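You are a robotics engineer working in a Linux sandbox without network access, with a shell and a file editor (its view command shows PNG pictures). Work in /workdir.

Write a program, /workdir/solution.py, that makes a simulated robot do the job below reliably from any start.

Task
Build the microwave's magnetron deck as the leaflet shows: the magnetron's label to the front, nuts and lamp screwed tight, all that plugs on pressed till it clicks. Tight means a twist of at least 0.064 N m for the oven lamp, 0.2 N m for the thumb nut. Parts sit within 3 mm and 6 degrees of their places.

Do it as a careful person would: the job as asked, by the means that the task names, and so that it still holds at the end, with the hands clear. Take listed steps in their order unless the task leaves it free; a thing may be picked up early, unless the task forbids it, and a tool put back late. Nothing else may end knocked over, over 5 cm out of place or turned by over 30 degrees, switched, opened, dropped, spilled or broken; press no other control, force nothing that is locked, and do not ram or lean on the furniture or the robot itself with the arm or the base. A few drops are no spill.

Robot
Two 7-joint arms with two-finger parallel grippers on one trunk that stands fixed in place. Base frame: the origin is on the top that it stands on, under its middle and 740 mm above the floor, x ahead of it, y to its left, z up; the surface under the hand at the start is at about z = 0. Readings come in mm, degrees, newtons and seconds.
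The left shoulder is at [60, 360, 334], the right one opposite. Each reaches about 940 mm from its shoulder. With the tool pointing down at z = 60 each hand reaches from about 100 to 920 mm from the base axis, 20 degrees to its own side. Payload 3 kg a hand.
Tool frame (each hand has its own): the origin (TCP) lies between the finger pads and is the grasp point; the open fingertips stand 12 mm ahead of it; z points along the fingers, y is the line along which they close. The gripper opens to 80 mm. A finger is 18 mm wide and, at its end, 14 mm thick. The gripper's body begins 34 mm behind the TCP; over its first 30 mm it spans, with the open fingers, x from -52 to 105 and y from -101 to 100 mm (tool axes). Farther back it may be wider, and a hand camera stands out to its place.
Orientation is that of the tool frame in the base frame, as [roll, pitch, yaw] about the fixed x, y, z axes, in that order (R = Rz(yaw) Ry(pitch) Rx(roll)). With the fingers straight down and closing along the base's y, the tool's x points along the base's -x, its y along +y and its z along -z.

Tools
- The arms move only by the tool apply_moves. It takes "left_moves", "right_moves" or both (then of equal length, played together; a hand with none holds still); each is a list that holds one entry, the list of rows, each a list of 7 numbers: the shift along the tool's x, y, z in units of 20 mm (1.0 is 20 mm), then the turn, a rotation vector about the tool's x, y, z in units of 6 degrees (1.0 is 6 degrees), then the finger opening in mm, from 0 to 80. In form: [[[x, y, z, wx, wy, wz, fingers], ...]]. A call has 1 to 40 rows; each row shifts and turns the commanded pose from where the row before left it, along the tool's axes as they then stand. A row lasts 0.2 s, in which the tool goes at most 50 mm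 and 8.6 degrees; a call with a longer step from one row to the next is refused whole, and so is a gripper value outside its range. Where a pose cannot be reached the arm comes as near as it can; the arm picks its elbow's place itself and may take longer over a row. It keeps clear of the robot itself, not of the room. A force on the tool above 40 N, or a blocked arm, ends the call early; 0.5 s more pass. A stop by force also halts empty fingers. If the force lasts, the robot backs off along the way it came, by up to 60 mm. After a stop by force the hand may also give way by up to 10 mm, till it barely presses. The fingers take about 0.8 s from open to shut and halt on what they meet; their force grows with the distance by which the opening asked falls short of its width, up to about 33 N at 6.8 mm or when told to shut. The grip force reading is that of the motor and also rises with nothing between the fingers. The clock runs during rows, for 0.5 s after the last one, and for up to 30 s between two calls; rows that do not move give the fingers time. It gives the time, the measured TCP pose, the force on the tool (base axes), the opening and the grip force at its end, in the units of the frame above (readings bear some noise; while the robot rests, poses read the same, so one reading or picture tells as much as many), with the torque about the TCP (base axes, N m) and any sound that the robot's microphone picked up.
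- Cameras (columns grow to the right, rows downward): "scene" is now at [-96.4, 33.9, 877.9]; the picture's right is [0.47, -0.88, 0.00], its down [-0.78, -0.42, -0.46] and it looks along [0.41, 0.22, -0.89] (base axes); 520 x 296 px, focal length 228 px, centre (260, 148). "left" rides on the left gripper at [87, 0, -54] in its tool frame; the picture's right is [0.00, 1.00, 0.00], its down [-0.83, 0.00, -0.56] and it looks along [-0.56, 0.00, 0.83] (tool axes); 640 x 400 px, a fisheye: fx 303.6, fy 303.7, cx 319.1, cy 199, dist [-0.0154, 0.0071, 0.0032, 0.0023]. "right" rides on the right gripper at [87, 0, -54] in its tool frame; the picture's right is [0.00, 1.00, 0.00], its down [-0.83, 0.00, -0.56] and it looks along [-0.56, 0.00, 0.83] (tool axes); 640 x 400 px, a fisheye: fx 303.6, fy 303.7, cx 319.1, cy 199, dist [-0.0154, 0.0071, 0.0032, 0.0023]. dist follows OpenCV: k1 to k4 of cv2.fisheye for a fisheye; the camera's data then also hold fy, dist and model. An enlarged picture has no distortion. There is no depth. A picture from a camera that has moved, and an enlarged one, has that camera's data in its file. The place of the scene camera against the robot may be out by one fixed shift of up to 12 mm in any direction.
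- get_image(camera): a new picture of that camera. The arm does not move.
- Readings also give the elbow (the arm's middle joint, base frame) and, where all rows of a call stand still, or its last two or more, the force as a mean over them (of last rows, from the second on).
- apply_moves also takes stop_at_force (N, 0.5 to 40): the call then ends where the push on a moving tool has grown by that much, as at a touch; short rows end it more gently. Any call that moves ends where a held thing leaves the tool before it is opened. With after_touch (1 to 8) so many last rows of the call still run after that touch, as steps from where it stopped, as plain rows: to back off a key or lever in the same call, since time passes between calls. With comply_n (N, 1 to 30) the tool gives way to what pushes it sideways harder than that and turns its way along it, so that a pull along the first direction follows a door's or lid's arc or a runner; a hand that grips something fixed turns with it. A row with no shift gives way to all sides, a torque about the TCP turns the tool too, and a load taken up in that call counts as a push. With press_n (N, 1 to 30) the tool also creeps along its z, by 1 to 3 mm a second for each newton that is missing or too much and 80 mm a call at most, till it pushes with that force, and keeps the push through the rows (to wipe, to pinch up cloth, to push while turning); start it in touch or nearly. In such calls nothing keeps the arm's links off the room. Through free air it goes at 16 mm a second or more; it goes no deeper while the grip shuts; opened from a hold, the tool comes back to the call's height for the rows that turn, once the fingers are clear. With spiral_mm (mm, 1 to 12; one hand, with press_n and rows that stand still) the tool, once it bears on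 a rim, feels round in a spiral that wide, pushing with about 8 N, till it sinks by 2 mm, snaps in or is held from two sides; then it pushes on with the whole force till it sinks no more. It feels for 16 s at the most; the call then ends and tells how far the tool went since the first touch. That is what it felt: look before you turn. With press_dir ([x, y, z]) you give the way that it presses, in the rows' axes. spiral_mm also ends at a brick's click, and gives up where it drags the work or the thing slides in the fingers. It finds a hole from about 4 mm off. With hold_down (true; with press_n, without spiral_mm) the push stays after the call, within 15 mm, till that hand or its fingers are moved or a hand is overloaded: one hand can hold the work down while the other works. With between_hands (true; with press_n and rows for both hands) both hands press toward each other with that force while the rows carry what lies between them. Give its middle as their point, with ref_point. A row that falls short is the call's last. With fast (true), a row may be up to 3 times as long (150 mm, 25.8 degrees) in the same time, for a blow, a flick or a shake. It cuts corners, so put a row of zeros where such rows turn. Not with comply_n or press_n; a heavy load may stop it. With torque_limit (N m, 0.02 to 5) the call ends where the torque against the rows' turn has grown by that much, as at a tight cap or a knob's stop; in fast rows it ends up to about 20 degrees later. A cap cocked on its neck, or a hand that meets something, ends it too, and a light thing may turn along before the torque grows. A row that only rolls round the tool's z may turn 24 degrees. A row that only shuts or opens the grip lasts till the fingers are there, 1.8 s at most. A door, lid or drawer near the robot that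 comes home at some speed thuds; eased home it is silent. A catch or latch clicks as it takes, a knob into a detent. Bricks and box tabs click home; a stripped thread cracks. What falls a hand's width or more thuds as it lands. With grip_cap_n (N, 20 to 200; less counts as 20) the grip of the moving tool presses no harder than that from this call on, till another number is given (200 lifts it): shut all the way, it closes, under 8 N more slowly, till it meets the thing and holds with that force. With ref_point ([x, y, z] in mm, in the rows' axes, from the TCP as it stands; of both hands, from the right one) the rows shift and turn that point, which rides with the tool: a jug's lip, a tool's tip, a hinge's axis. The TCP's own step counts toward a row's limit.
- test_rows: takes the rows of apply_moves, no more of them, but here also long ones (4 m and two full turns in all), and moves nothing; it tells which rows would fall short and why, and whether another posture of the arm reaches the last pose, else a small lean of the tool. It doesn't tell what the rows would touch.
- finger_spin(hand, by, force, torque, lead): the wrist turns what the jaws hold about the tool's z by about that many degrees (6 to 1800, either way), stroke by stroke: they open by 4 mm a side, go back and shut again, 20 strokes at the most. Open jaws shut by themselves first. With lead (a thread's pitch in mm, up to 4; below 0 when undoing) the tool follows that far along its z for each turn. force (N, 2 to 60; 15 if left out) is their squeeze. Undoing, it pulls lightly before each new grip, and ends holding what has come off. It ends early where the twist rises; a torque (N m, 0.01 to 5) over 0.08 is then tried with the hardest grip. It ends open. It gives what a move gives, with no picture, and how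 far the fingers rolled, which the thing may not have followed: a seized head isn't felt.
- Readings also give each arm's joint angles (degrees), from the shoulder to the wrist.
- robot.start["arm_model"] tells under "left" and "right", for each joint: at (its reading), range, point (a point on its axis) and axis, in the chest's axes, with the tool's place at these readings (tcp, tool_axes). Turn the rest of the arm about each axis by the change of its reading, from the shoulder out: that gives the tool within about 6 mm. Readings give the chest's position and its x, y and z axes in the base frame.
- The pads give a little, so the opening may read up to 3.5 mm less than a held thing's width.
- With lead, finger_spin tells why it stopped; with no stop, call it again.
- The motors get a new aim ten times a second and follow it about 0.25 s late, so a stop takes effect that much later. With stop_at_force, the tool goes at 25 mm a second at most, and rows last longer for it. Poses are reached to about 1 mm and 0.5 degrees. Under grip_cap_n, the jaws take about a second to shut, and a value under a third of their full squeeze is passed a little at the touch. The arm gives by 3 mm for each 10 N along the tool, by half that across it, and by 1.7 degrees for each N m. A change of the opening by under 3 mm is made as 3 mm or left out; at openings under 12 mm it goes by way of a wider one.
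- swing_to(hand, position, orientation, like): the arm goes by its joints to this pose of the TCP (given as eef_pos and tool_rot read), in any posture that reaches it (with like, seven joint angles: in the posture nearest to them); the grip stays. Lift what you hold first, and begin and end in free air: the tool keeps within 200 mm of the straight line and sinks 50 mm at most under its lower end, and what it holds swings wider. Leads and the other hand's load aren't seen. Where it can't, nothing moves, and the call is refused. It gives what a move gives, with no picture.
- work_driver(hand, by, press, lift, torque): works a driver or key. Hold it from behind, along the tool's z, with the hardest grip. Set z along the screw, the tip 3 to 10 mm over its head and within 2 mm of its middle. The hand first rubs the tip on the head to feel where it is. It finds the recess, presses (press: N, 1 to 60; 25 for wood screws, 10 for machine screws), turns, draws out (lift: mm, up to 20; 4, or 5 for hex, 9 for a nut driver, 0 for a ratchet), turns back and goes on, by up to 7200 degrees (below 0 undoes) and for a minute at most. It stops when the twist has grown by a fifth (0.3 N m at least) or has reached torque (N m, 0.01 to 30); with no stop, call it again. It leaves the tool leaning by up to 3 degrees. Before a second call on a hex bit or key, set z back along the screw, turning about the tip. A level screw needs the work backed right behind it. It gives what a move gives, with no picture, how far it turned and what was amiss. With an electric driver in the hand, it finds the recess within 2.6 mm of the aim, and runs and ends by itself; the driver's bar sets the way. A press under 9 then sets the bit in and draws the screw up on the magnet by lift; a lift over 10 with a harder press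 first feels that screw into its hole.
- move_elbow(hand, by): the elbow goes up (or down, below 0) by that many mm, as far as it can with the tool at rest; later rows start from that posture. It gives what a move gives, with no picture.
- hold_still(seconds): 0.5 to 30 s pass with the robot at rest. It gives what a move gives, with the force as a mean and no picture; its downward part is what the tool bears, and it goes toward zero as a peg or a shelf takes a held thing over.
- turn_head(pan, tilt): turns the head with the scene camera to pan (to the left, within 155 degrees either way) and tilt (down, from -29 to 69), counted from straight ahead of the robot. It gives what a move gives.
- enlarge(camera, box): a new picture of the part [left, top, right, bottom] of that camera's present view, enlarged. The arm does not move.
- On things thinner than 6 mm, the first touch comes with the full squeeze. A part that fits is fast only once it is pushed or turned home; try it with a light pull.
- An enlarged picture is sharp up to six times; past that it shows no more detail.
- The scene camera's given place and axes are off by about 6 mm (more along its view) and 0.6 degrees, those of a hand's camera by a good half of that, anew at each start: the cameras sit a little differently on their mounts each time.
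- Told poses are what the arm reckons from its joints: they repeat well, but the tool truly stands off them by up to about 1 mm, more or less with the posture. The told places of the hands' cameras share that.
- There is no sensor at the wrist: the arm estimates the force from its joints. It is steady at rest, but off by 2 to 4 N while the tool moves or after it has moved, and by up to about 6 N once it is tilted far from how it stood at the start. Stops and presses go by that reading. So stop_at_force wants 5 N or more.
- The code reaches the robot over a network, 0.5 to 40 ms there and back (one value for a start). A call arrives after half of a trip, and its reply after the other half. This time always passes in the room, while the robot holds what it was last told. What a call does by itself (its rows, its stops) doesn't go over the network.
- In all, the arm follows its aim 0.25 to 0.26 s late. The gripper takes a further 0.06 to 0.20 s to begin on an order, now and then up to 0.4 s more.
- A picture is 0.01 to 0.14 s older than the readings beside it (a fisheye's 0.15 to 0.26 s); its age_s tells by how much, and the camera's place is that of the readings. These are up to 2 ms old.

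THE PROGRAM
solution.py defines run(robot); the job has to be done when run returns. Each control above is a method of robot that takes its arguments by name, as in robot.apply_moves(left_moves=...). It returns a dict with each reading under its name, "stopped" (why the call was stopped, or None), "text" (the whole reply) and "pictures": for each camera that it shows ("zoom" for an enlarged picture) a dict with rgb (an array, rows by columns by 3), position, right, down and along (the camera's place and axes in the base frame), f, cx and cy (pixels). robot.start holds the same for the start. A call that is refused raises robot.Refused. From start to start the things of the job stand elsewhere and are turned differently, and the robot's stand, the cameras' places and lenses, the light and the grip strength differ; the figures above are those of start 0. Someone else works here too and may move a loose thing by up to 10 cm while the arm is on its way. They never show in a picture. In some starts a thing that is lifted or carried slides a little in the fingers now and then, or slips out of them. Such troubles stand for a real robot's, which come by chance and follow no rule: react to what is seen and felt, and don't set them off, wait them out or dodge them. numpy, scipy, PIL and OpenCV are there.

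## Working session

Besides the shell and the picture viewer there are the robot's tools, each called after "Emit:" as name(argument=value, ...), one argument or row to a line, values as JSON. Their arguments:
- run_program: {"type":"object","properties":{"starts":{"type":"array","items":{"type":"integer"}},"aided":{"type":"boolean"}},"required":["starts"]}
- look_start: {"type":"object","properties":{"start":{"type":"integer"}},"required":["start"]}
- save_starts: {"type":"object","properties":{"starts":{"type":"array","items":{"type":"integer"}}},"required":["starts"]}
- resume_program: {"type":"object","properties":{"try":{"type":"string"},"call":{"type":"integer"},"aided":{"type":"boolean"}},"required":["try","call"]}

Start 0 reads:
time_s: 0.0
left_eef_pos: [433.3, 511.3, 304.9]
left_tool_rot: [-180.0, 0.0, 180.0]
left_force: [0.0, 0.0, 0.0]
left_torque: [0.0, 0.0, 0.0]
left_opening: 79.9
left_gripper_force: 0.0
left_joint angles: [-22.0, -23.4, 0.0, 147.2, 0.0, 56.3, -22.1]
left_elbow: [14.0, 340.8, 656.9]
right_eef_pos: [512.3, 50.5, 351.6]
right_tool_rot: [180.0, 0.0, 180.0]
right_force: [0.0, 0.0, 0.0]
right_torque: [0.0, 0.0, 0.0]
right_opening: 79.9
right_gripper_force: 0.1
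right_joint angles: [37.8, 10.2, 4.8, 102.5, -0.9, 67.3, 42.8]
right_elbow: [163.8, -270.9, 631.0]
chest position: [0.0, -0.1, 333.9]
chest axes: [[1.0, 0.0, 0.0], [0.0, 1.0, 0.0], [0.0, 0.0, 1.0]]
head pan, tilt: [28.1, 62.5]
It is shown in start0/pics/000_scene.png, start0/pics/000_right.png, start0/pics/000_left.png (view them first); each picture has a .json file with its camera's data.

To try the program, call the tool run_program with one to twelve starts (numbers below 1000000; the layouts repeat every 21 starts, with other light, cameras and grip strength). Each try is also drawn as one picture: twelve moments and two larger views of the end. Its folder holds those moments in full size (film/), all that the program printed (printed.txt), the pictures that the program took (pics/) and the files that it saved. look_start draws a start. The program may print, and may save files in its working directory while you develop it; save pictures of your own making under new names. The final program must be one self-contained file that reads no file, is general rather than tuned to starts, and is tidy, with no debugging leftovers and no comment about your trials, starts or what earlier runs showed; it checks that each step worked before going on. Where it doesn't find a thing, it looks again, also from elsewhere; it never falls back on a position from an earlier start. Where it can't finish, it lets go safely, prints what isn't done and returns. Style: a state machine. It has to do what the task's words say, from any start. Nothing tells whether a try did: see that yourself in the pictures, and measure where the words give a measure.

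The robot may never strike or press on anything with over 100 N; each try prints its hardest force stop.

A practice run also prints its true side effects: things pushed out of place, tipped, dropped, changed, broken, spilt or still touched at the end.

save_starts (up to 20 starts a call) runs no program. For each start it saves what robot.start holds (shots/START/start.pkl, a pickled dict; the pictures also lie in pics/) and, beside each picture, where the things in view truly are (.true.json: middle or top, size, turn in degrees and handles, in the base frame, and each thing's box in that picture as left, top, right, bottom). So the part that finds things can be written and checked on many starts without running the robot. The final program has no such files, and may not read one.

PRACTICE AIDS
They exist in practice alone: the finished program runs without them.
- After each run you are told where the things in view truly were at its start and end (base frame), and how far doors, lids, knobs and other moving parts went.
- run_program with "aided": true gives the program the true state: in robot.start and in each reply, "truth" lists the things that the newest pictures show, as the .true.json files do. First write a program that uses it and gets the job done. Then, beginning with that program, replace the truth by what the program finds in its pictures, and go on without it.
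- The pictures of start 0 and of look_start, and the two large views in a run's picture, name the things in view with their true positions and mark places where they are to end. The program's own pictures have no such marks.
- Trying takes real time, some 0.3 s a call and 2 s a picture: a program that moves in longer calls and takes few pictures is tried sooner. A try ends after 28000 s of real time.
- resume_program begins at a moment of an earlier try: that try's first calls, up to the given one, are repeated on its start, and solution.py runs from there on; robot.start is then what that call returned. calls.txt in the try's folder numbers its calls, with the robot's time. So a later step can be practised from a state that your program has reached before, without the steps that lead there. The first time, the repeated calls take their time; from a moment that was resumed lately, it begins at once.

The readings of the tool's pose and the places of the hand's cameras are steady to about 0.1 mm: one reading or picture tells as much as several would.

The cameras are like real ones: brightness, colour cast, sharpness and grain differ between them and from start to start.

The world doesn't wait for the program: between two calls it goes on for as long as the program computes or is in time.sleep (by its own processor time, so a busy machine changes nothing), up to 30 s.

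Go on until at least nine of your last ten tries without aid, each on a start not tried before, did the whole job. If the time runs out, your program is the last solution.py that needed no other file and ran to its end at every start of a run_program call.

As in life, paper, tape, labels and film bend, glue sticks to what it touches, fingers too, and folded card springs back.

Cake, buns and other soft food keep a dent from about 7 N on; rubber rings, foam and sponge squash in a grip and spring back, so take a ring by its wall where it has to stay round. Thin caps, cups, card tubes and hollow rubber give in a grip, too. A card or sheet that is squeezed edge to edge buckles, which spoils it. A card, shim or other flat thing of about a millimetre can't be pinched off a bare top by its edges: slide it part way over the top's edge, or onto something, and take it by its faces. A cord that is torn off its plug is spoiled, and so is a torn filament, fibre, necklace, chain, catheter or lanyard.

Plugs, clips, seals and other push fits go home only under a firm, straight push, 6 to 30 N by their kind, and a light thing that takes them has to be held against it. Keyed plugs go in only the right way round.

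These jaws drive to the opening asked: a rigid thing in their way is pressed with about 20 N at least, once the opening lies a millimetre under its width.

```bash
cd /workdir; ls -laR . | head -60; cat start0/pics/*.json; nproc; free -g; python3 -c "import cv2, numpy, scipy; print(cv2.__version__, numpy.__version__, scipy.__version__)"
```

```text
.:
total 16
drwxr-xr-x  4 agent agent 4096 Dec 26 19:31 .
drwxr-xr-x 22 root  root  4096 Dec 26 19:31 ..
drwxr-xr-x  2 agent agent 4096 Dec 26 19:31 pics
drwxr-xr-x  3 agent agent 4096 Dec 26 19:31 start0

./pics:
total 8
drwxr-xr-x 2 agent agent 4096 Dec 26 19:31 .
drwxr-xr-x 4 agent agent 4096 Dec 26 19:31 ..

./start0:
total 12
drwxr-xr-x 3 agent agent 4096 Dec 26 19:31 .
drwxr-xr-x 4 agent agent 4096 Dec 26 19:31 ..
drwxr-xr-x 2 agent agent 4096 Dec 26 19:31 pics

./start0/pics:
total 996
drwxr-xr-x 2 agent agent   4096 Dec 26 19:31 .
drwxr-xr-x 3 agent agent   4096 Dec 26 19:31 ..
-rw-r--r-- 1 agent agent    268 Jan  1  1970 000_left.json
-rw-r--r-- 1 agent agent 415090 Jan  1  1970 000_left.png
-rw-r--r-- 1 agent agent    266 Jan  1  1970 000_right.json
-rw-r--r-- 1 agent agent 329618 Jan  1  1970 000_right.png
-rw-r--r-- 1 agent agent    194 Jan  1  1970 000_scene.json
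-rw-r--r-- 1 agent agent 246994 Jan  1  1970 000_scene.png
{"position": [347.1, 510.8, 359.0], "right": [0.0004, 1.0, 0.0017], "down": [0.8277, -0.0013, 0.5612], "along": [0.5612, 0.0012, -0.8278], "f": 303.6, "cx": 319.1, "cy": 199.0, "fy": 303.7, "dist": [-0.0154, 0.0071, 0.0032, 0.0023], "model": "fisheye", "age_s": 0.192}{"position": [424.8, 50.9, 405.8], "right": [-0.001, 1.0, 0.0016], "down": [0.8274, -0.0001, 0.5617], "along": [0.5617, 0.002, -0.8274], "f": 303.6, "cx": 319.1, "cy": 199.0, "fy": 303.7, "dist": [-0.0154, 0.0071, 0.0032, 0.0023], "model": "fisheye", "age_s": 0.217}{"position": [-96.4, 33.9, 877.9], "right": [0.4706, -0.8823, 0.0], "down": [-0.7823, -0.4173, -0.4625], "along": [0.4081, 0.2177, -0.8866], "f": 228.1, "cx": 260.0, "cy": 148.0, "age_s": 0.033}2
               total        used        free      shared  buff/cache   available
Mem:               3           0           3           0           0           3
Swap:              0           0           0
4.12.0 2.3.5 1.16.1
```

View /workdir/start0/pics/000_scene.png

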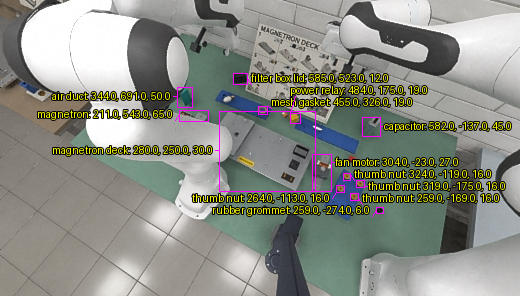

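View /workdir/start0/pics/000_right.png

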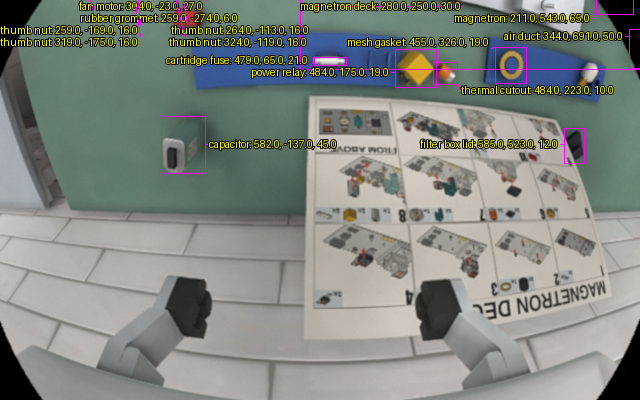

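View /workdir/start0/pics/000_left.png

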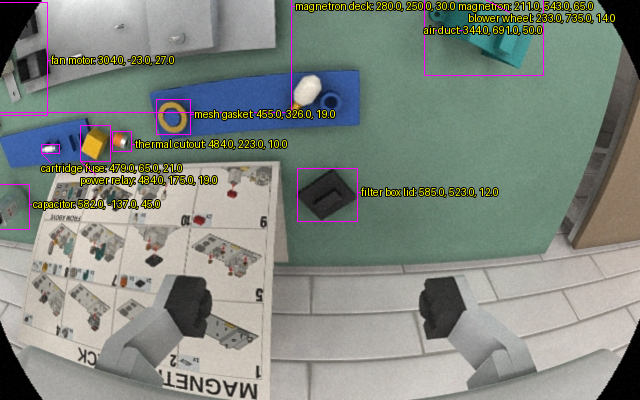

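Emit:
save_starts(
  starts=[0,1,2,3,4,5,6,7,8,9,10,11,12,13,14,15,16,17,18,19],
)

```text
shots/0: start.pkl, pics/000_scene.true.json, pics/000_right.true.json, pics/000_left.true.json
shots/1: start.pkl, pics/000_scene.true.json, pics/000_right.true.json, pics/000_left.true.json
shots/2: start.pkl, pics/000_scene.true.json, pics/000_right.true.json, pics/000_left.true.json
shots/3: start.pkl, pics/000_scene.true.json, pics/000_right.true.json, pics/000_left.true.json
shots/4: start.pkl, pics/000_scene.true.json, pics/000_right.true.json, pics/000_left.true.json
shots/5: start.pkl, pics/000_scene.true.json, pics/000_right.true.json, pics/000_left.true.json
shots/6: start.pkl, pics/000_scene.true.json, pics/000_right.true.json, pics/000_left.true.json
shots/7: start.pkl, pics/000_scene.true.json, pics/000_right.true.json, pics/000_left.true.json
shots/8: start.pkl, pics/000_scene.true.json, pics/000_right.true.json, pics/000_left.true.json
shots/9: start.pkl, pics/000_scene.true.json, pics/000_right.true.json, pics/000_left.true.json
shots/10: start.pkl, pics/000_scene.true.json, pics/000_right.true.json, pics/000_left.true.json
shots/11: start.pkl, pics/000_scene.true.json, pics/000_right.true.json, pics/000_left.true.json
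shots/12: start.pkl, pics/000_scene.true.json, pics/000_right.true.json, pics/000_left.true.json
shots/13: start.pkl, pics/000_scene.true.json, pics/000_right.true.json, pics/000_left.true.json
shots/14: start.pkl, pics/000_scene.true.json, pics/000_right.true.json, pics/000_left.true.json
shots/15: start.pkl, pics/000_scene.true.json, pics/000_right.true.json, pics/000_left.true.json
shots/16: start.pkl, pics/000_scene.true.json, pics/000_right.true.json, pics/000_left.true.json
shots/17: start.pkl, pics/000_scene.true.json, pics/000_right.true.json, pics/000_left.true.json
shots/18: start.pkl, pics/000_scene.true.json, pics/000_right.true.json, pics/000_left.true.json
shots/19: start.pkl, pics/000_scene.true.json, pics/000_right.true.json, pics/000_left.true.json
```

Emit:
look_start(
  start=1,
)

```text
time_s: 0.0
left_eef_pos: [533.7, 412.0, 310.2]
left_tool_rot: [-180.0, 0.0, -180.0]
left_force: [0.0, 0.0, 0.0]
left_torque: [0.0, 0.0, 0.0]
left_opening: 80.0
left_gripper_force: 0.2
left_joint angles: [-6.7, -10.7, 0.4, 134.1, 0.1, 56.6, -6.3]
left_elbow: [81.8, 362.1, 660.0]
right_eef_pos: [552.6, -95.9, 288.8]
right_tool_rot: [180.0, 0.0, 180.0]
right_force: [0.0, 0.0, 0.0]
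right_torque: [0.0, 0.0, 0.0]
right_opening: 80.0
right_gripper_force: 0.1
right_joint angles: [23.2, 4.5, 5.1, 119.6, -0.5, 55.9, 28.5]
right_elbow: [155.0, -311.0, 643.1]
chest position: [0.0, -0.1, 334.0]
chest axes: [[1.0, 0.0, 0.0], [0.0, 1.0, 0.0], [0.0, 0.0, 1.0]]
head pan, tilt: [11.8, 62.4]
pictures: runs/002_start1/pics/000_scene.png, runs/002_start1/pics/000_right.png, runs/002_start1/pics/000_left.png
```

```bash
cd /workdir; cat shots/0/pics/000_scene.true.json; echo; python3 -c "
import pickle
d=pickle.load(open('shots/0/start.pkl','rb'))
for k,v in d.items():
    if k=='pictures':
        for c,p in v.items(): print(c,{a:(b if a!='rgb' else b.shape) for a,b in p.items()})
    else: print(k,repr(v))
"
```

```text
{"time_s": 0.0, "things": [{"name": "magnetron deck", "centre": [280.0, 250.0, 30.0], "size": [430.0, 200.0, 59.0], "yaw": -90.0, "tilt": 0, "foot_top_z": [0.0, 59.0], "box": [219, 111, 315, 191]}, {"name": "mesh gasket", "centre": [455.0, 326.0, 19.0], "size": [41.0, 41.0, 4.0], "yaw": -87.0, "tilt": 0, "foot_top_z": [17.0, 21.0], "box": [258, 106, 267, 114]}, {"name": "magnetron", "centre": [211.0, 543.0, 65.0], "size": [86.0, 180.0, 105.0], "yaw": -88.0, "tilt": 0, "foot_top_z": [12.0, 117.0], "box": [179, 110, 208, 121]}, {"name": "fan motor", "centre": [304.0, -23.0, 27.0], "size": [54.0, 164.0, 53.0], "yaw": -85.0, "tilt": 0, "foot_top_z": [0.0, 53.0], "box": [312, 154, 331, 191]}, {"name": "air duct", "centre": [344.0, 691.0, 50.0], "size": [44.0, 106.0, 100.0], "yaw": 165.0, "tilt": 0, "foot_top_z": [0.0, 100.0], "box": [177, 87, 192, 107]}, {"name": "capacitor", "centre": [582.0, -137.0, 45.0], "size": [50.0, 32.0, 89.0], "yaw": -12.0, "tilt": 0, "foot_top_z": [0.0, 89.0], "box": [362, 117, 380, 136]}, {"name": "rubber grommet", "centre":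 [259.0, -274.0, 6.0], "size": [18.0, 18.0, 12.0], "yaw": -171.0, "tilt": 0, "foot_top_z": [0.0, 12.0], "box": [376, 207, 383, 213]}, {"name": "thumb nut", "centre": [264.0, -113.0, 16.0], "size": [26.0, 26.0, 15.0], "yaw": -96.0, "tilt": 0, "foot_top_z": [8.0, 23.0], "box": [336, 185, 344, 192]}, {"name": "thumb nut", "centre": [259.0, -169.0, 16.0], "size": [26.0, 26.0, 15.0], "yaw": -96.0, "tilt": 0, "foot_top_z": [8.0, 23.0], "box": [350, 193, 358, 200]}, {"name": "thumb nut", "centre": [324.0, -119.0, 16.0], "size": [26.0, 26.0, 15.0], "yaw": -96.0, "tilt": 0, "foot_top_z": [8.0, 23.0], "box": [343, 173, 350, 180]}, {"name": "thumb nut", "centre": [319.0, -175.0, 16.0], "size": [26.0, 26.0, 15.0], "yaw": -96.0, "tilt": 0, "foot_top_z": [8.0, 23.0], "box": [356, 180, 364, 187]}, {"name": "thermal cutout", "centre": [484.0, 223.0, 10.0], "size": [19.0, 19.0, 25.0], "yaw": 65.0, "tilt": 90, "foot_top_z": [0.0, 19.0]}, {"name": "filter box lid", "centre": [585.0, 523.0, 12.0], "size": [56.0, 64.0, 23.0], "yaw": 38.0, "tilt": 0, "foot_top_z": [0.0, 23.0], "box": [233, 73, 247, 84]}, {"name": "blower wheel", "centre": [233.0, 735.0, 14.0], "size": [54.0, 54.0, 28.0], "yaw": 42.0, "tilt": 0, "foot_top_z": [0.0, 28.0]}, {"name": "cartridge fuse", "centre": [479.0, 65.0, 21.0], "size": [38.0, 10.0, 10.0], "yaw": -90.0, "tilt": 9, "foot_top_z": [15.0, 27.0]}, {"name": "power relay", "centre": [484.0, 175.0, 19.0], "size": [30.0, 28.0, 40.0], "yaw": -132.0, "tilt": 98, "foot_top_z": [0.0, 38.0], "box": [290, 113, 300, 123]}]}
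stopped None
text 'time_s: 0.0\nleft_eef_pos: [433.3, 511.3, 304.9]\nleft_tool_rot: [-180.0, 0.0, 180.0]\nleft_force: [0.0, 0.0, 0.0]\nleft_torque: [0.0, 0.0, 0.0]\nleft_opening: 79.9\nleft_gripper_force: 0.0\nleft_joint angles: [-22.0, -23.4, 0.0, 147.2, 0.0, 56.3, -22.1]\nleft_elbow: [14.0, 340.8, 656.9]\nright_eef_pos: [512.3, 50.5, 351.6]\nright_tool_rot: [180.0, 0.0, 180.0]\nright_force: [0.0, 0.0, 0.0]\nright_torque: [0.0, 0.0, 0.0]\nright_opening: 79.9\nright_gripper_force: 0.1\nright_joint angles: [37.8, 10.2, 4.8, 102.5, -0.9, 67.3, 42.8]\nright_elbow: [163.8, -270.9, 631.0]\nchest position: [0.0, -0.1, 333.9]\nchest axes: [[1.0, 0.0, 0.0], [0.0, 1.0, 0.0], [0.0, 0.0, 1.0]]\nhead pan, tilt: [28.1, 62.5]'
time_s 0.0
left_eef_pos [433.3, 511.3, 304.9]
left_tool_rot [-180.0, 0.0, 180.0]
left_force [0.0, 0.0, 0.0]
left_torque [0.0, 0.0, 0.0]
left_opening 79.9
left_gripper_force 0.0
left_joint angles [-22.0, -23.4, 0.0, 147.2, 0.0, 56.3, -22.1]
left_elbow [14.0, 340.8, 656.9]
right_eef_pos [512.3, 50.5, 351.6]
right_tool_rot [180.0, 0.0, 180.0]
right_force [0.0, 0.0, 0.0]
right_torque [0.0, 0.0, 0.0]
right_opening 79.9
right_gripper_force 0.1
right_joint angles [37.8, 10.2, 4.8, 102.5, -0.9, 67.3, 42.8]
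right_elbow [163.8, -270.9, 631.0]
chest position [0.0, -0.1, 333.9]
chest axes [[1.0, 0.0, 0.0], [0.0, 1.0, 0.0], [0.0, 0.0, 1.0]]
head pan, tilt [28.1, 62.5]
scene {'position': array([-96.4,  33.9, 877.9]), 'right': array([ 0.4706, -0.8823,  0.    ]), 'down': array([-0.7823, -0.4173, -0.4625]), 'along': array([ 0.4081,  0.2177, -0.8866]), 'f': 228.1, 'cx': 260.0, 'cy': 148.0, 'age_s': 0.033, 'rgb': (296, 520, 3)}
right {'position': array([424.8,  50.9, 405.8]), 'right': array([-0.001 ,  1.    ,  0.0016]), 'down': array([ 8.274e-01, -1.000e-04,  5.617e-01]), 'along': array([ 0.5617,  0.002 , -0.8274]), 'f': 303.6, 'cx': 319.1, 'cy': 199.0, 'fy': 303.7, 'dist': array([-0.0154,  0.0071,  0.0032,  0.0023]), 'model': 'fisheye', 'age_s': 0.217, 'rgb': (400, 640, 3)}
left {'position': array([347.1, 510.8, 359. ]), 'right': array([4.0e-04, 1.0e+00, 1.7e-03]), 'down': array([ 0.8277, -0.0013,  0.5612]), 'along': array([ 0.5612,  0.0012, -0.8278]), 'f': 303.6, 'cx': 319.1, 'cy': 199.0, 'fy': 303.7, 'dist': array([-0.0154,  0.0071,  0.0032,  0.0023]), 'model': 'fisheye', 'age_s': 0.192, 'rgb': (400, 640, 3)}
arm_model {'left': {'at': [-22.03, -23.41, -0.01, 147.17, -0.01, 56.29, -22.08], 'range': [[-164.0, 164.0], [-99.0, 99.0], [-164.0, 164.0], [6.0, 174.0], [-164.0, 164.0], [-33.0, 179.0], [-209.0, 119.0]], 'point': [[60.0, 360.0, 0.0], [60.0, 360.0, 0.0], [-56.4, 312.9, 290.0], [13.8, 341.3, 322.8], [352.2, 478.3, 178.0], [352.2, 478.3, 178.0], [433.7, 511.3, 70.9]], 'axis': [[0.0, 0.0, -1.0], [-0.3751, 0.927, 0.0], [0.3683, 0.149, -0.9177], [-0.3753, 0.9269, -0.0001], [-0.7706, -0.312, 0.5557], [-0.3752, 0.9269, 0.0001], [0.0008, 0.0003, 1.0]], 'slides': [False, False, False, False, False, False, False], 'tcp': [433.6, 511.3, -29.1], 'tool_axes': [[-1.0, 0.0008, 0.0008], [0.0008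, 1.0, -0.0003], [-0.0008, -0.0003, -1.0]]}, 'right': {'at': [37.76, 10.17, 4.82, 102.54, -0.92, 67.34, 42.81], 'range': [[-164.0, 164.0], [-99.0, 99.0], [-164.0, 164.0], [6.0, 174.0], [-164.0, 164.0], [-33.0, 179.0], [-209.0, 119.0]], 'point': [[60.0, -360.0, 0.0], [60.0, -360.0, 0.0], [104.1, -325.8, 311.1], [163.8, -270.8, 296.6], [447.8, -9.2, 224.7], [447.8, -9.2, 224.7], [512.3, 50.7, 117.7]], 'axis': [[0.0, 0.0, 1.0], [-0.6123, 0.7906, 0.0], [0.1396, 0.1081, 0.9843], [-0.6755, 0.7372, 0.0148], [0.6765, 0.6276, -0.3854], [-0.6801, 0.7331, 0.0001], [-0.0001, -0.0001, -1.0]], 'slides': [False, False, False, False, False, False, False], 'tcp': [512.3, 50.7, 17.7], 'tool_axes': [[-1.0, -0.0008, 0.0001], [-0.0008, 1.0, -0.0001], [-0.0001, -0.0001, -1.0]]}}
```

View /workdir/runs/002_start1/pics/000_scene.png

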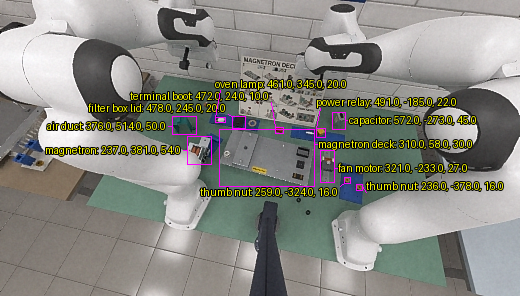

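```bash
cd /workdir; python3 -c "
import json,pickle
for s in range(20):
    th={}
    for c in ['scene','left','right']:
        for t in json.load(open(f'shots/{s}/pics/000_{c}.true.json'))['things']:
            th[(t['name'],tuple(t['centre']))]=t
    d=pickle.load(open(f'shots/{s}/start.pkl','rb'))
    print('==',s,d['left_eef_pos'],d['right_eef_pos'],d['chest position'],d['head pan, tilt'],d['pictures']['scene']['position'],d['pictures']['scene']['f'],d['pictures']['left']['f'])
    if s<5:
      for k,t in sorted(th.items()):
        print('  ',t['name'],t['centre'],t['size'],t['yaw'],t['tilt'],t['foot_top_z'],{a:b for a,b in t.items() if a not in ['name','centre','size','yaw','tilt','foot_top_z','box']})
"
```

```text
== 0 [433.3, 511.3, 304.9] [512.3, 50.5, 351.6] [0.0, -0.1, 333.9] [28.1, 62.5] [-96.4  33.9 877.9] 228.1 303.6
   air duct [344.0, 691.0, 50.0] [44.0, 106.0, 100.0] 165.0 0 [0.0, 100.0] {}
   blower wheel [233.0, 735.0, 14.0] [54.0, 54.0, 28.0] 42.0 0 [0.0, 28.0] {}
   capacitor [582.0, -137.0, 45.0] [50.0, 32.0, 89.0] -12.0 0 [0.0, 89.0] {}
   cartridge fuse [479.0, 65.0, 21.0] [38.0, 10.0, 10.0] -90.0 9 [15.0, 27.0] {}
   fan motor [304.0, -23.0, 27.0] [54.0, 164.0, 53.0] -85.0 0 [0.0, 53.0] {}
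   filter box lid [585.0, 523.0, 12.0] [56.0, 64.0, 23.0] 38.0 0 [0.0, 23.0] {}
   magnetron [211.0, 543.0, 65.0] [86.0, 180.0, 105.0] -88.0 0 [12.0, 117.0] {}
   magnetron deck [280.0, 250.0, 30.0] [430.0, 200.0, 59.0] -90.0 0 [0.0, 59.0] {}
   mesh gasket [455.0, 326.0, 19.0] [41.0, 41.0, 4.0] -87.0 0 [17.0, 21.0] {}
   power relay [484.0, 175.0, 19.0] [30.0, 28.0, 40.0] -132.0 98 [0.0, 38.0] {}
   rubber grommet [259.0, -274.0, 6.0] [18.0, 18.0, 12.0] -171.0 0 [0.0, 12.0] {}
   thermal cutout [484.0, 223.0, 10.0] [19.0, 19.0, 25.0] 65.0 90 [0.0, 19.0] {}
   thumb nut [259.0, -169.0, 16.0] [26.0, 26.0, 15.0] -96.0 0 [8.0, 23.0] {}
   thumb nut [264.0, -113.0, 16.0] [26.0, 26.0, 15.0] -96.0 0 [8.0, 23.0] {}
   thumb nut [319.0, -175.0, 16.0] [26.0, 26.0, 15.0] -96.0 0 [8.0, 23.0] {}
   thumb nut [324.0, -119.0, 16.0] [26.0, 26.0, 15.0] -96.0 0 [8.0, 23.0] {}
== 1 [533.7, 412.0, 310.2] [552.6, -95.9, 288.8] [0.0, -0.1, 334.0] [11.8, 62.4] [-89.5  14.7 878. ] 194.5 303.6
   air duct [376.0, 514.0, 50.0] [44.0, 106.0, 100.0] -159.0 0 [0.0, 100.0] {}
   capacitor [572.0, -273.0, 45.0] [50.0, 32.0, 89.0] -161.0 0 [0.0, 89.0] {}
   cartridge fuse [479.0, -135.0, 21.0] [38.0, 10.0, 10.0] -90.0 9 [15.0, 27.0] {}
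   fan motor [321.0, -233.0, 27.0] [54.0, 164.0, 53.0] -89.0 0 [0.0, 53.0] {}
   filter box lid [478.0, 245.0, 20.0] [56.0, 64.0, 23.0] -90.0 0 [8.0, 31.0] {}
   magnetron [237.0, 381.0, 54.0] [86.0, 180.0, 105.0] 84.0 14 [-20.0, 129.0] {}
   magnetron deck [310.0, 58.0, 30.0] [430.0, 200.0, 59.0] -94.0 0 [0.0, 59.0] {}
   mesh gasket [478.0, 170.0, 19.0] [41.0, 41.0, 4.0] -90.0 0 [17.0, 21.0] {}
   oven lamp [461.0, 345.0, 20.0] [25.0, 25.0, 54.0] -62.0 93 [7.0, 34.0] {}
   power relay [491.0, -185.0, 22.0] [30.0, 28.0, 40.0] 37.0 90 [8.0, 36.0] {}
   terminal boot [472.0, 24.0, 10.0] [36.0, 20.0, 19.0] 83.0 0 [0.0, 19.0] {}
   thermal cutout [556.0, 458.0, 10.0] [19.0, 19.0, 25.0] -16.0 90 [0.0, 19.0] {}
   thumb nut [236.0, -378.0, 16.0] [26.0, 26.0, 15.0] -124.0 0 [8.0, 23.0] {}
   thumb nut [259.0, -324.0, 16.0] [26.0, 26.0, 15.0] -94.0 0 [8.0, 23.0] {}
   thumb nut [314.0, -384.0, 16.0] [26.0, 26.0, 15.0] -94.0 0 [8.0, 23.0] {}
   thumb nut [318.0, -328.0, 16.0] [26.0, 26.0, 15.0] -94.0 0 [8.0, 23.0] {}
== 2 [498.6, 298.0, 275.7] [599.4, -208.8, 351.9] [-0.1, -0.1, 334.1] [14.6, 67.5] [-97.8  16.2 871.9] 191.0 303.6
   air duct [303.0, 458.0, 50.0] [44.0, 106.0, 100.0] -110.0 0 [0.0, 100.0] {}
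   blower wheel [473.0, 508.0, 14.0] [54.0, 54.0, 28.0] -106.0 0 [0.0, 28.0] {}
   capacitor [431.0, -325.0, 45.0] [50.0, 32.0, 89.0] -67.0 0 [0.0, 89.0] {}
   cartridge fuse [456.0, -100.0, 21.0] [38.0, 10.0, 10.0] -86.0 9 [15.0, 27.0] {}
   fan motor [181.0, -223.0, 27.0] [54.0, 164.0, 53.0] 97.0 0 [0.0, 53.0] {}
   filter box lid [474.0, 248.0, 20.0] [56.0, 64.0, 23.0] -90.0 0 [8.0, 31.0] {}
   magnetron [281.0, 342.0, 65.0] [86.0, 180.0, 105.0] -97.0 0 [12.0, 117.0] {}
   magnetron deck [261.0, 49.0, 30.0] [430.0, 200.0, 59.0] -87.0 0 [0.0, 59.0] {}
   mesh gasket [474.0, 173.0, 19.0] [41.0, 41.0, 4.0] -90.0 0 [17.0, 21.0] {}
   power relay [507.0, -313.0, 14.0] [30.0, 28.0, 40.0] -155.0 90 [0.0, 28.0] {}
   rubber grommet [483.0, -421.0, 6.0] [18.0, 18.0, 12.0] -3.0 0 [0.0, 12.0] {}
   thermal cutout [407.0, 88.0, 10.0] [19.0, 19.0, 25.0] -55.0 90 [0.0, 19.0] {}
   thumb nut [299.0, -311.0, 16.0] [26.0, 26.0, 15.0] -88.0 0 [8.0, 23.0] {}
   thumb nut [301.0, -367.0, 16.0] [26.0, 26.0, 15.0] -88.0 0 [8.0, 23.0] {}
   thumb nut [342.0, -384.0, 16.0] [26.0, 26.0, 15.0] 169.0 0 [8.0, 23.0] {}
   thumb nut [359.0, -309.0, 16.0] [26.0, 26.0, 15.0] -88.0 0 [8.0, 23.0] {}
== 3 [432.8, 513.5, 262.3] [588.5, 64.3, 276.9] [0.2, 0.0, 334.2] [18.8, 64.8] [-95.1  22.1 875. ] 233.1 303.6
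   air duct [327.0, 767.0, 50.0] [44.0, 106.0, 100.0] 160.0 0 [0.0, 100.0] {}
   capacitor [495.0, -55.0, 53.0] [50.0, 32.0, 89.0] -121.0 0 [8.0, 97.0] {}
   cartridge fuse [479.0, 65.0, 21.0] [38.0, 10.0, 10.0] -90.0 9 [15.0, 27.0] {}
   fan motor [119.0, 80.0, 27.0] [54.0, 164.0, 53.0] 6.0 0 [0.0, 53.0] {}
   filter box lid [467.0, 616.0, 17.0] [56.0, 64.0, 23.0] 2.0 8 [0.0, 33.0] {}
   magnetron [321.0, 594.0, 65.0] [86.0, 180.0, 105.0] -100.0 0 [12.0, 117.0] {}
   magnetron deck [306.0, 275.0, 30.0] [430.0, 200.0, 59.0] -91.0 0 [0.0, 59.0] {}
   mesh gasket [480.0, 365.0, 19.0] [41.0, 41.0, 4.0] -89.0 0 [17.0, 21.0] {}
   power relay [429.0, -131.0, 14.0] [30.0, 28.0, 40.0] -54.0 90 [0.0, 28.0] {}
   rubber grommet [573.0, -139.0, 6.0] [18.0, 18.0, 12.0] 40.0 0 [0.0, 12.0] {}
   terminal boot [640.0, -58.0, 10.0] [36.0, 20.0, 19.0] 43.0 0 [0.0, 19.0] {}
   thermal cutout [447.0, 200.0, 10.0] [19.0, 19.0, 25.0] 82.0 90 [0.0, 19.0] {}
   thumb nut [295.0, -165.0, 16.0] [26.0, 26.0, 15.0] -91.0 0 [8.0, 23.0] {}
   thumb nut [296.0, -109.0, 16.0] [26.0, 26.0, 15.0] -91.0 0 [8.0, 23.0] {}
   thumb nut [355.0, -166.0, 16.0] [26.0, 26.0, 15.0] -91.0 0 [8.0, 23.0] {}
   thumb nut [356.0, -110.0, 16.0] [26.0, 26.0, 15.0] -91.0 0 [8.0, 23.0] {}
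== 4 [532.2, 324.5, 318.1] [569.8, -117.9, 259.3] [0.0, 0.2, 334.1] [8.3, 64.0] [-91.  10. 876.] 199.0 303.6
   air duct [532.0, 591.0, 50.0] [44.0, 106.0, 100.0] -57.0 0 [0.0, 100.0] {}
   blower wheel [42.0, 531.0, 14.0] [54.0, 54.0, 28.0] 22.0 0 [0.0, 28.0] {}
   capacitor [398.0, -349.0, 45.0] [50.0, 32.0, 89.0] -47.0 0 [0.0, 89.0] {}
   cartridge fuse [464.0, -48.0, 21.0] [38.0, 10.0, 10.0] -92.0 9 [15.0, 27.0] {}
   fan motor [316.0, -138.0, 27.0] [54.0, 164.0, 53.0] -89.0 0 [0.0, 53.0] {}
   filter box lid [238.0, 583.0, 12.0] [56.0, 64.0, 23.0] 180.0 0 [0.0, 23.0] {}
   magnetron [330.0, 452.0, 65.0] [86.0, 180.0, 105.0] -105.0 0 [12.0, 117.0] {}
   magnetron deck [292.0, 135.0, 30.0] [430.0, 200.0, 59.0] -91.0 0 [0.0, 59.0] {}
   mesh gasket [478.0, 270.0, 19.0] [41.0, 41.0, 4.0] -90.0 0 [17.0, 21.0] {}
   power relay [652.0, -196.0, 14.0] [30.0, 28.0, 40.0] -3.0 90 [0.0, 28.0] {}
   terminal boot [124.0, -92.0, 10.0] [36.0, 20.0, 19.0] 96.0 0 [0.0, 19.0] {}
   thermal cutout [465.0, 80.0, 10.0] [19.0, 19.0, 25.0] -113.0 90 [0.0, 19.0] {}
   thumb nut [313.0, -266.0, 16.0] [26.0, 26.0, 15.0] -92.0 0 [8.0, 23.0] {}
   thumb nut [315.0, -210.0, 16.0] [26.0, 26.0, 15.0] -92.0 0 [8.0, 23.0] {}
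   thumb nut [364.0, -205.0, 16.0] [26.0, 26.0, 15.0] 11.0 3 [7.0, 24.0] {}
   thumb nut [373.0, -268.0, 16.0] [26.0, 26.0, 15.0] -92.0 0 [8.0, 23.0] {}
== 5 [516.2, 430.2, 291.8] [694.5, -360.2, 291.1] [0.1, -0.1, 333.9] [7.4, 67.1] [-95.5   8.3 872.4] 237.4 303.6
== 6 [448.4, 500.3, 316.0] [548.9, 7.3, 330.3] [-0.1, -0.1, 334.0] [23.7, 67.1] [-100.4   26.1  872.3] 223.5 303.6
== 7 [530.9, 437.4, 321.5] [556.7, -58.7, 307.1] [-0.0, 0.2, 334.1] [11.8, 64.7] [-92.8  14.1 875.2] 208.7 303.6
== 8 [508.6, 200.7, 337.2] [448.3, -291.8, 308.2] [0.1, 0.1, 334.0] [-6.4, 63.5] [-90.   -7.8 876.5] 245.7 303.6
== 9 [399.2, 501.8, 267.5] [616.1, 30.0, 267.7] [0.0, -0.1, 333.9] [17.8, 65.0] [-95.   20.8 874.8] 186.6 303.6
== 10 [453.6, 389.1, 306.6] [535.5, 23.4, 341.5] [0.0, 0.0, 334.1] [15.4, 60.6] [-88.1  19.9 880.3] 212.2 303.6
== 11 [501.3, 361.2, 255.4] [641.8, -190.0, 257.8] [0.1, 0.1, 334.1] [10.1, 62.7] [-89.4  12.6 877.6] 194.9 303.6
== 12 [435.3, 518.4, 252.6] [525.0, 77.7, 274.9] [-0.1, -0.0, 334.1] [23.4, 64.8] [-97.1  27.3 875.1] 211.5 303.6
== 13 [536.1, 442.6, 297.8] [612.5, -110.5, 307.5] [-0.1, 0.2, 334.1] [2.9, 65.2] [-92.3   3.5 874.6] 227.4 303.6
== 14 [478.0, 472.2, 351.1] [484.6, 25.6, 341.2] [0.1, 0.0, 334.0] [12.3, 67.7] [-97.4  13.6 871.7] 235.7 303.6
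== 15 [470.5, 479.7, 289.6] [533.0, 59.6, 309.2] [0.1, -0.0, 333.8] [16.2, 62.8] [-91.3  19.8 877.4] 238.5 303.6
== 16 [463.9, 514.5, 356.5] [514.5, 33.3, 353.5] [0.1, 0.0, 334.0] [22.1, 64.7] [-96.4  25.8 875.1] 191.3 303.6
== 17 [406.4, 562.6, 341.4] [484.8, 14.9, 337.6] [-0.1, 0.0, 333.9] [18.6, 62.7] [-92.   22.9 877.6] 236.0 303.6
== 18 [417.1, 529.2, 357.5] [529.7, 104.2, 271.5] [-0.3, 0.1, 334.1] [34.1, 63.3] [-101.4   39.6  876.9] 183.9 303.6
== 19 [527.8, 252.1, 284.2] [617.1, -174.0, 264.6] [-0.3, 0.0, 334.1] [-7.0, 62.1] [-87.9  -8.8 878.4] 223.5 303.6
```

```bash
cd /workdir; python3 -c "
from PIL import Image
import pickle, numpy as np
ims=[pickle.load(open(f'shots/{s}/start.pkl','rb'))['pictures']['scene']['rgb'] for s in range(20)]
rows=[np.hstack(ims[i*3:i*3+3]) for i in range(4)]
Image.fromarray(np.vstack(rows)).save('/tmp/m.png')
"
```

```text
(no output)
```

View /tmp/m.png

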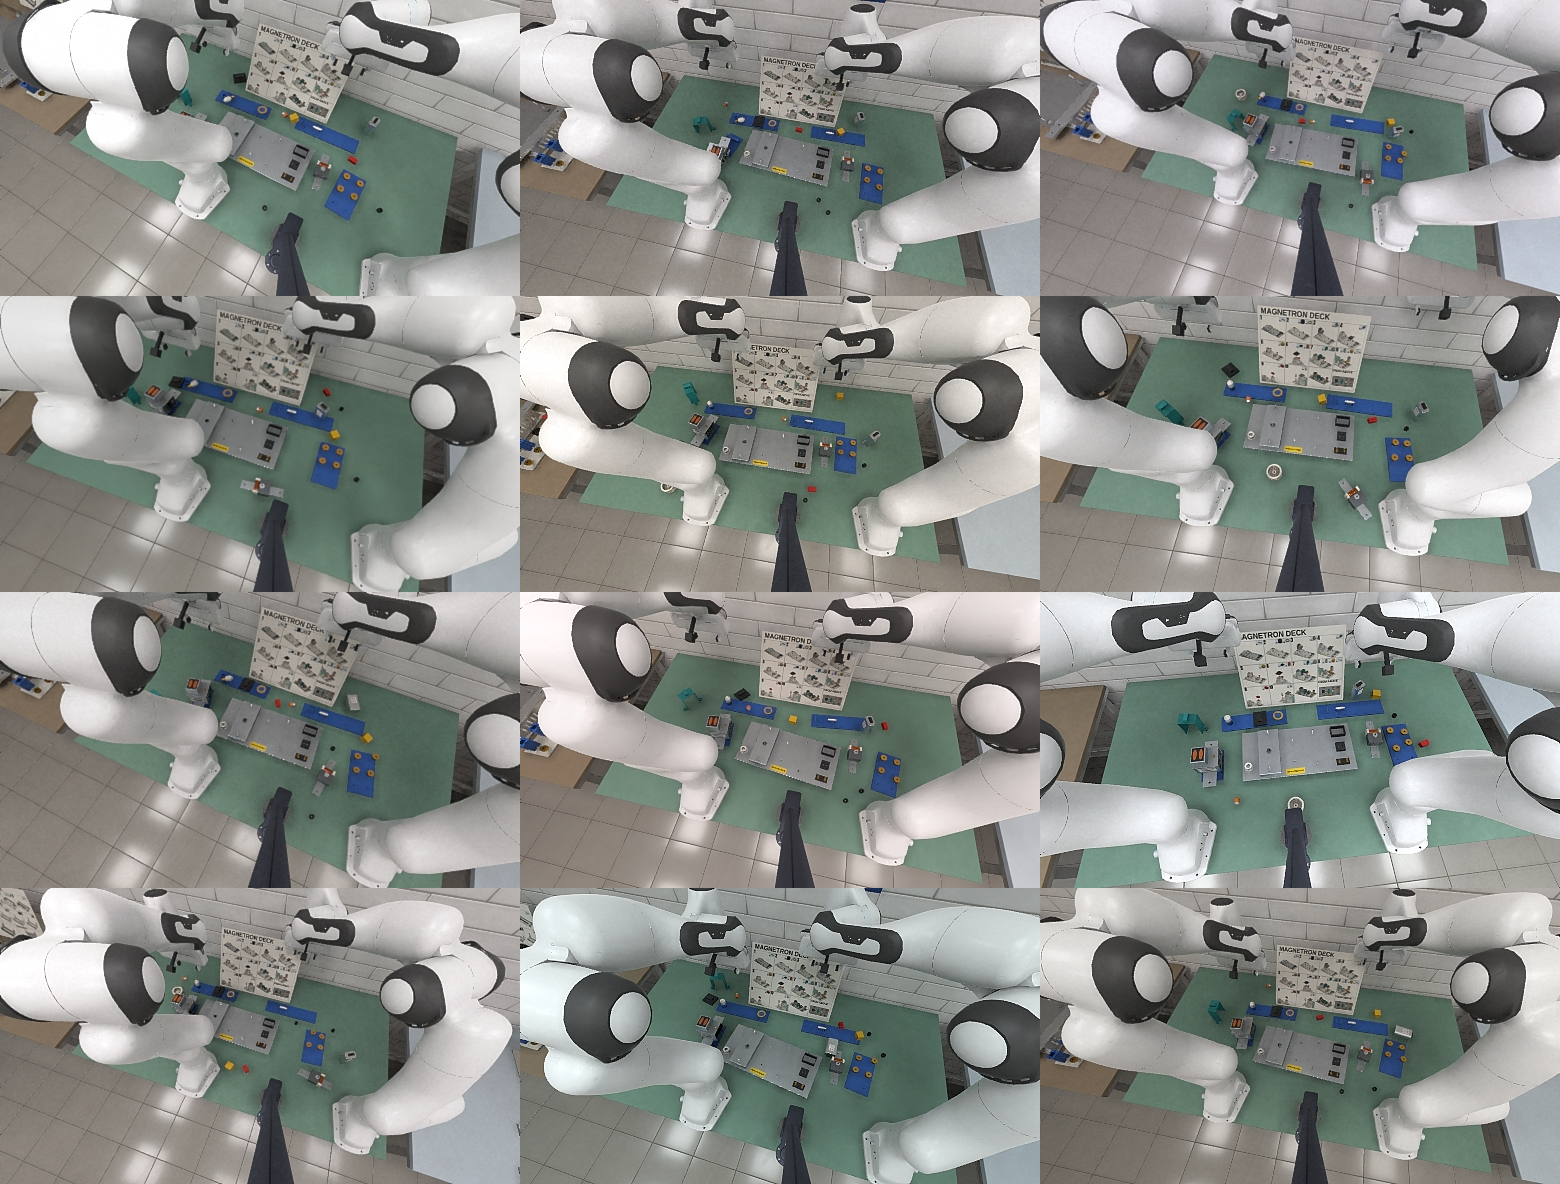

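```bash
cd /workdir; cat > solution.py <<'EOF'
import numpy as np, time, os, sys
from PIL import Image
def run(robot):
    print(dir(robot)); print(os.getcwd()); print(sys.version)
    print(robot.start.get('truth'))
    t=time.time()
    # leaflet in the right camera
    for i,b in enumerate([[300,85,460,185],[450,85,610,185],[300,150,460,250],[450,150,610,250],[300,220,460,320],[450,220,610,320]]):
        r=robot.enlarge(camera='right',box=b)
        z=r['pictures']['zoom']
        print(i,time.time()-t,{k:(v if k!='rgb' else v.shape) for k,v in z.items()}, r['text'])
        Image.fromarray(z['rgb'][::-1,::-1]).save(f'zr{i}.png')
    r=robot.enlarge(camera='scene',box=[240,20,370,125])
    z=r['pictures']['zoom']
    print(time.time()-t,{k:(v if k!='rgb' else v.shape) for k,v in z.items()})
    r=robot.apply_moves(left_moves=[[[0,0,-1,0,0,0,80]]])
    print(time.time()-t,r['text'], r.keys(), r['pictures'].keys())
    r=robot.test_rows(left_moves=[[[0,0,-10,0,0,0,80]]])
    print(time.time()-t,r)
    r=robot.hold_still(seconds=0.5)
    print(time.time()-t,r)
EOF
```

```text
(no output)
```

Emit:
run_program(
  starts=[0],
  aided=true,
)

```text
start 0: the program ran to its end; ended at 3 s after 10 calls; force stops 0; side effects: none; picture: runs/003_start0/film.png
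truly, at the start (base frame, mm): magnetron deck middle [280.0, 250.0, 30.0], turned -90.0 degrees; mesh gasket middle [455.0, 326.0, 19.0], turned -87.0 degrees; magnetron middle [211.0, 543.0, 65.0], turned -88.0 degrees; fan motor middle [304.0, -23.0, 27.0], turned -85.0 degrees; air duct middle [344.0, 691.0, 50.0], turned 165.0 degrees; capacitor middle [582.0, -137.0, 45.0], turned -12.0 degrees; rubber grommet middle [259.0, -274.0, 6.0], turned -171.0 degrees; thumb nut middle [264.0, -113.0, 16.0], turned -96.0 degrees; thumb nut middle [259.0, -169.0, 16.0], turned -96.0 degrees; thumb nut middle [324.0, -119.0, 16.0], turned -96.0 degrees; thumb nut middle [319.0, -175.0, 16.0], turned -96.0 degrees; thermal cutout middle [484.0, 223.0, 10.0], turned 65.0 degrees; filter box lid middle [585.0, 523.0, 12.0], turned 38.0 degrees; blower wheel middle [233.0, 735.0, 14.0], turned 42.0 degrees; cartridge fuse middle [479.0, 65.0, 21.0], turned -90.0 degrees; power relay middle [484.0, 175.0, 19.0], turned -132.0 degrees
truly, at the end (base frame, mm): magnetron deck middle [280.0, 250.0, 30.0], turned -90.0 degrees; mesh gasket middle [455.0, 326.0, 19.0], turned -87.0 degrees; magnetron middle [211.0, 543.0, 65.0], turned -88.0 degrees; fan motor middle [304.0, -23.0, 27.0], turned -85.0 degrees; air duct middle [344.0, 691.0, 50.0], turned 165.0 degrees; capacitor middle [582.0, -137.0, 45.0], turned -12.0 degrees; rubber grommet middle [259.0, -274.0, 6.0], turned -171.0 degrees; thumb nut middle [264.0, -113.0, 16.0], turned -96.0 degrees; thumb nut middle [259.0, -169.0, 16.0], turned -96.0 degrees; thumb nut middle [324.0, -119.0, 16.0], turned -96.0 degrees; thumb nut middle [319.0, -175.0, 16.0], turned -96.0 degrees; thermal cutout middle [484.0,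 223.0, 10.0], turned 65.0 degrees; filter box lid middle [585.0, 523.0, 12.0], turned 38.0 degrees; blower wheel middle [233.0, 735.0, 14.0], turned 42.0 degrees; cartridge fuse middle [479.0, 65.0, 21.0], turned -90.0 degrees; power relay middle [484.0, 175.0, 19.0], turned -132.0 degrees
ht_gripper_force': 0.0, 'right_joint angles': [37.8, 10.2, 4.8, 102.5, -0.9, 67.3, 42.8], 'right_elbow': [163.8, -270.9, 631.0], 'chest position': [0.0, -0.1, 333.9], 'chest axes': [[1.0, 0.0, 0.0], [0.0, 1.0, 0.0], [0.0, 0.0, 1.0]], 'head pan, tilt': [28.1, 62.5], 'truth': [{'name': 'magnetron deck', 'centre': [280.0, 250.0, 30.0], 'size': [430.0, 200.0, 59.0], 'yaw': -90.0, 'tilt': 0, 'foot_top_z': [0.0, 59.0]}, {'name': 'mesh gasket', 'centre': [455.0, 326.0, 19.0], 'size': [41.0, 41.0, 4.0], 'yaw': -87.0, 'tilt': 0, 'foot_top_z': [17.0, 21.0]}, {'name': 'magnetron', 'centre': [211.0, 543.0, 65.0], 'size': [86.0, 180.0, 105.0], 'yaw': -88.0, 'tilt': 0, 'foot_top_z': [12.0, 117.0]}, {'name': 'fan motor', 'centre': [304.0, -23.0, 27.0], 'size': [54.0, 164.0, 53.0], 'yaw': -85.0, 'tilt': 0, 'foot_top_z': [0.0, 53.0]}, {'name': 'air duct', 'centre': [344.0, 691.0, 50.0], 'size': [44.0, 106.0, 100.0], 'yaw': 165.0, 'tilt': 0, 'foot_top_z': [0.0, 100.0]}, {'name': 'capacitor', 'centre': [582.0, -137.0, 45.0], 'size': [50.0, 32.0, 89.0], 'yaw': -12.0, 'tilt': 0, 'foot_top_z': [0.0, 89.0]}, {'name': 'rubber grommet', 'centre': [259.0, -274.0, 6.0], 'size': [18.0, 18.0, 12.0], 'yaw': -171.0, 'tilt': 0, 'foot_top_z': [0.0, 12.0]}, {'name': 'thumb nut', 'centre': [264.0, -113.0, 16.0], 'size': [26.0, 26.0, 15.0], 'yaw': -96.0, 'tilt': 0, 'foot_top_z': [8.0, 23.0]}, {'name': 'thumb nut', 'centre': [259.0, -169.0, 16.0], 'size': [26.0, 26.0, 15.0], 'yaw': -96.0, 'tilt': 0, 'foot_top_z': [8.0, 23.0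]}, {'name': 'thumb nut', 'centre': [324.0, -119.0, 16.0], 'size': [26.0, 26.0, 15.0], 'yaw': -96.0, 'tilt': 0, 'foot_top_z': [8.0, 23.0]}, {'name': 'thumb nut', 'centre': [319.0, -175.0, 16.0], 'size': [26.0, 26.0, 15.0], 'yaw': -96.0, 'tilt': 0, 'foot_top_z': [8.0, 23.0]}, {'name': 'thermal cutout', 'centre': [484.0, 223.0, 10.0], 'size': [19.0, 19.0, 25.0], 'yaw': 65.0, 'tilt': 90, 'foot_top_z': [0.0, 19.0]}, {'name': 'filter box lid', 'centre': [585.0, 523.0, 12.0], 'size': [56.0, 64.0, 23.0], 'yaw': 38.0, 'tilt': 0, 'foot_top_z': [0.0, 23.0]}, {'name': 'blower wheel', 'centre': [233.0, 735.0, 14.0], 'size': [54.0, 54.0, 28.0], 'yaw': 42.0, 'tilt': 0, 'foot_top_z': [0.0, 28.0]}, {'name': 'cartridge fuse', 'centre': [479.0, 65.0, 21.0], 'size': [38.0, 10.0, 10.0], 'yaw': -90.0, 'tilt': 9, 'foot_top_z': [15.0, 27.0]}, {'name': 'power relay', 'centre': [484.0, 175.0, 19.0], 'size': [30.0, 28.0, 40.0], 'yaw': -132.0, 'tilt': 98, 'foot_top_z': [0.0, 38.0]}], 'pictures': {}}
```

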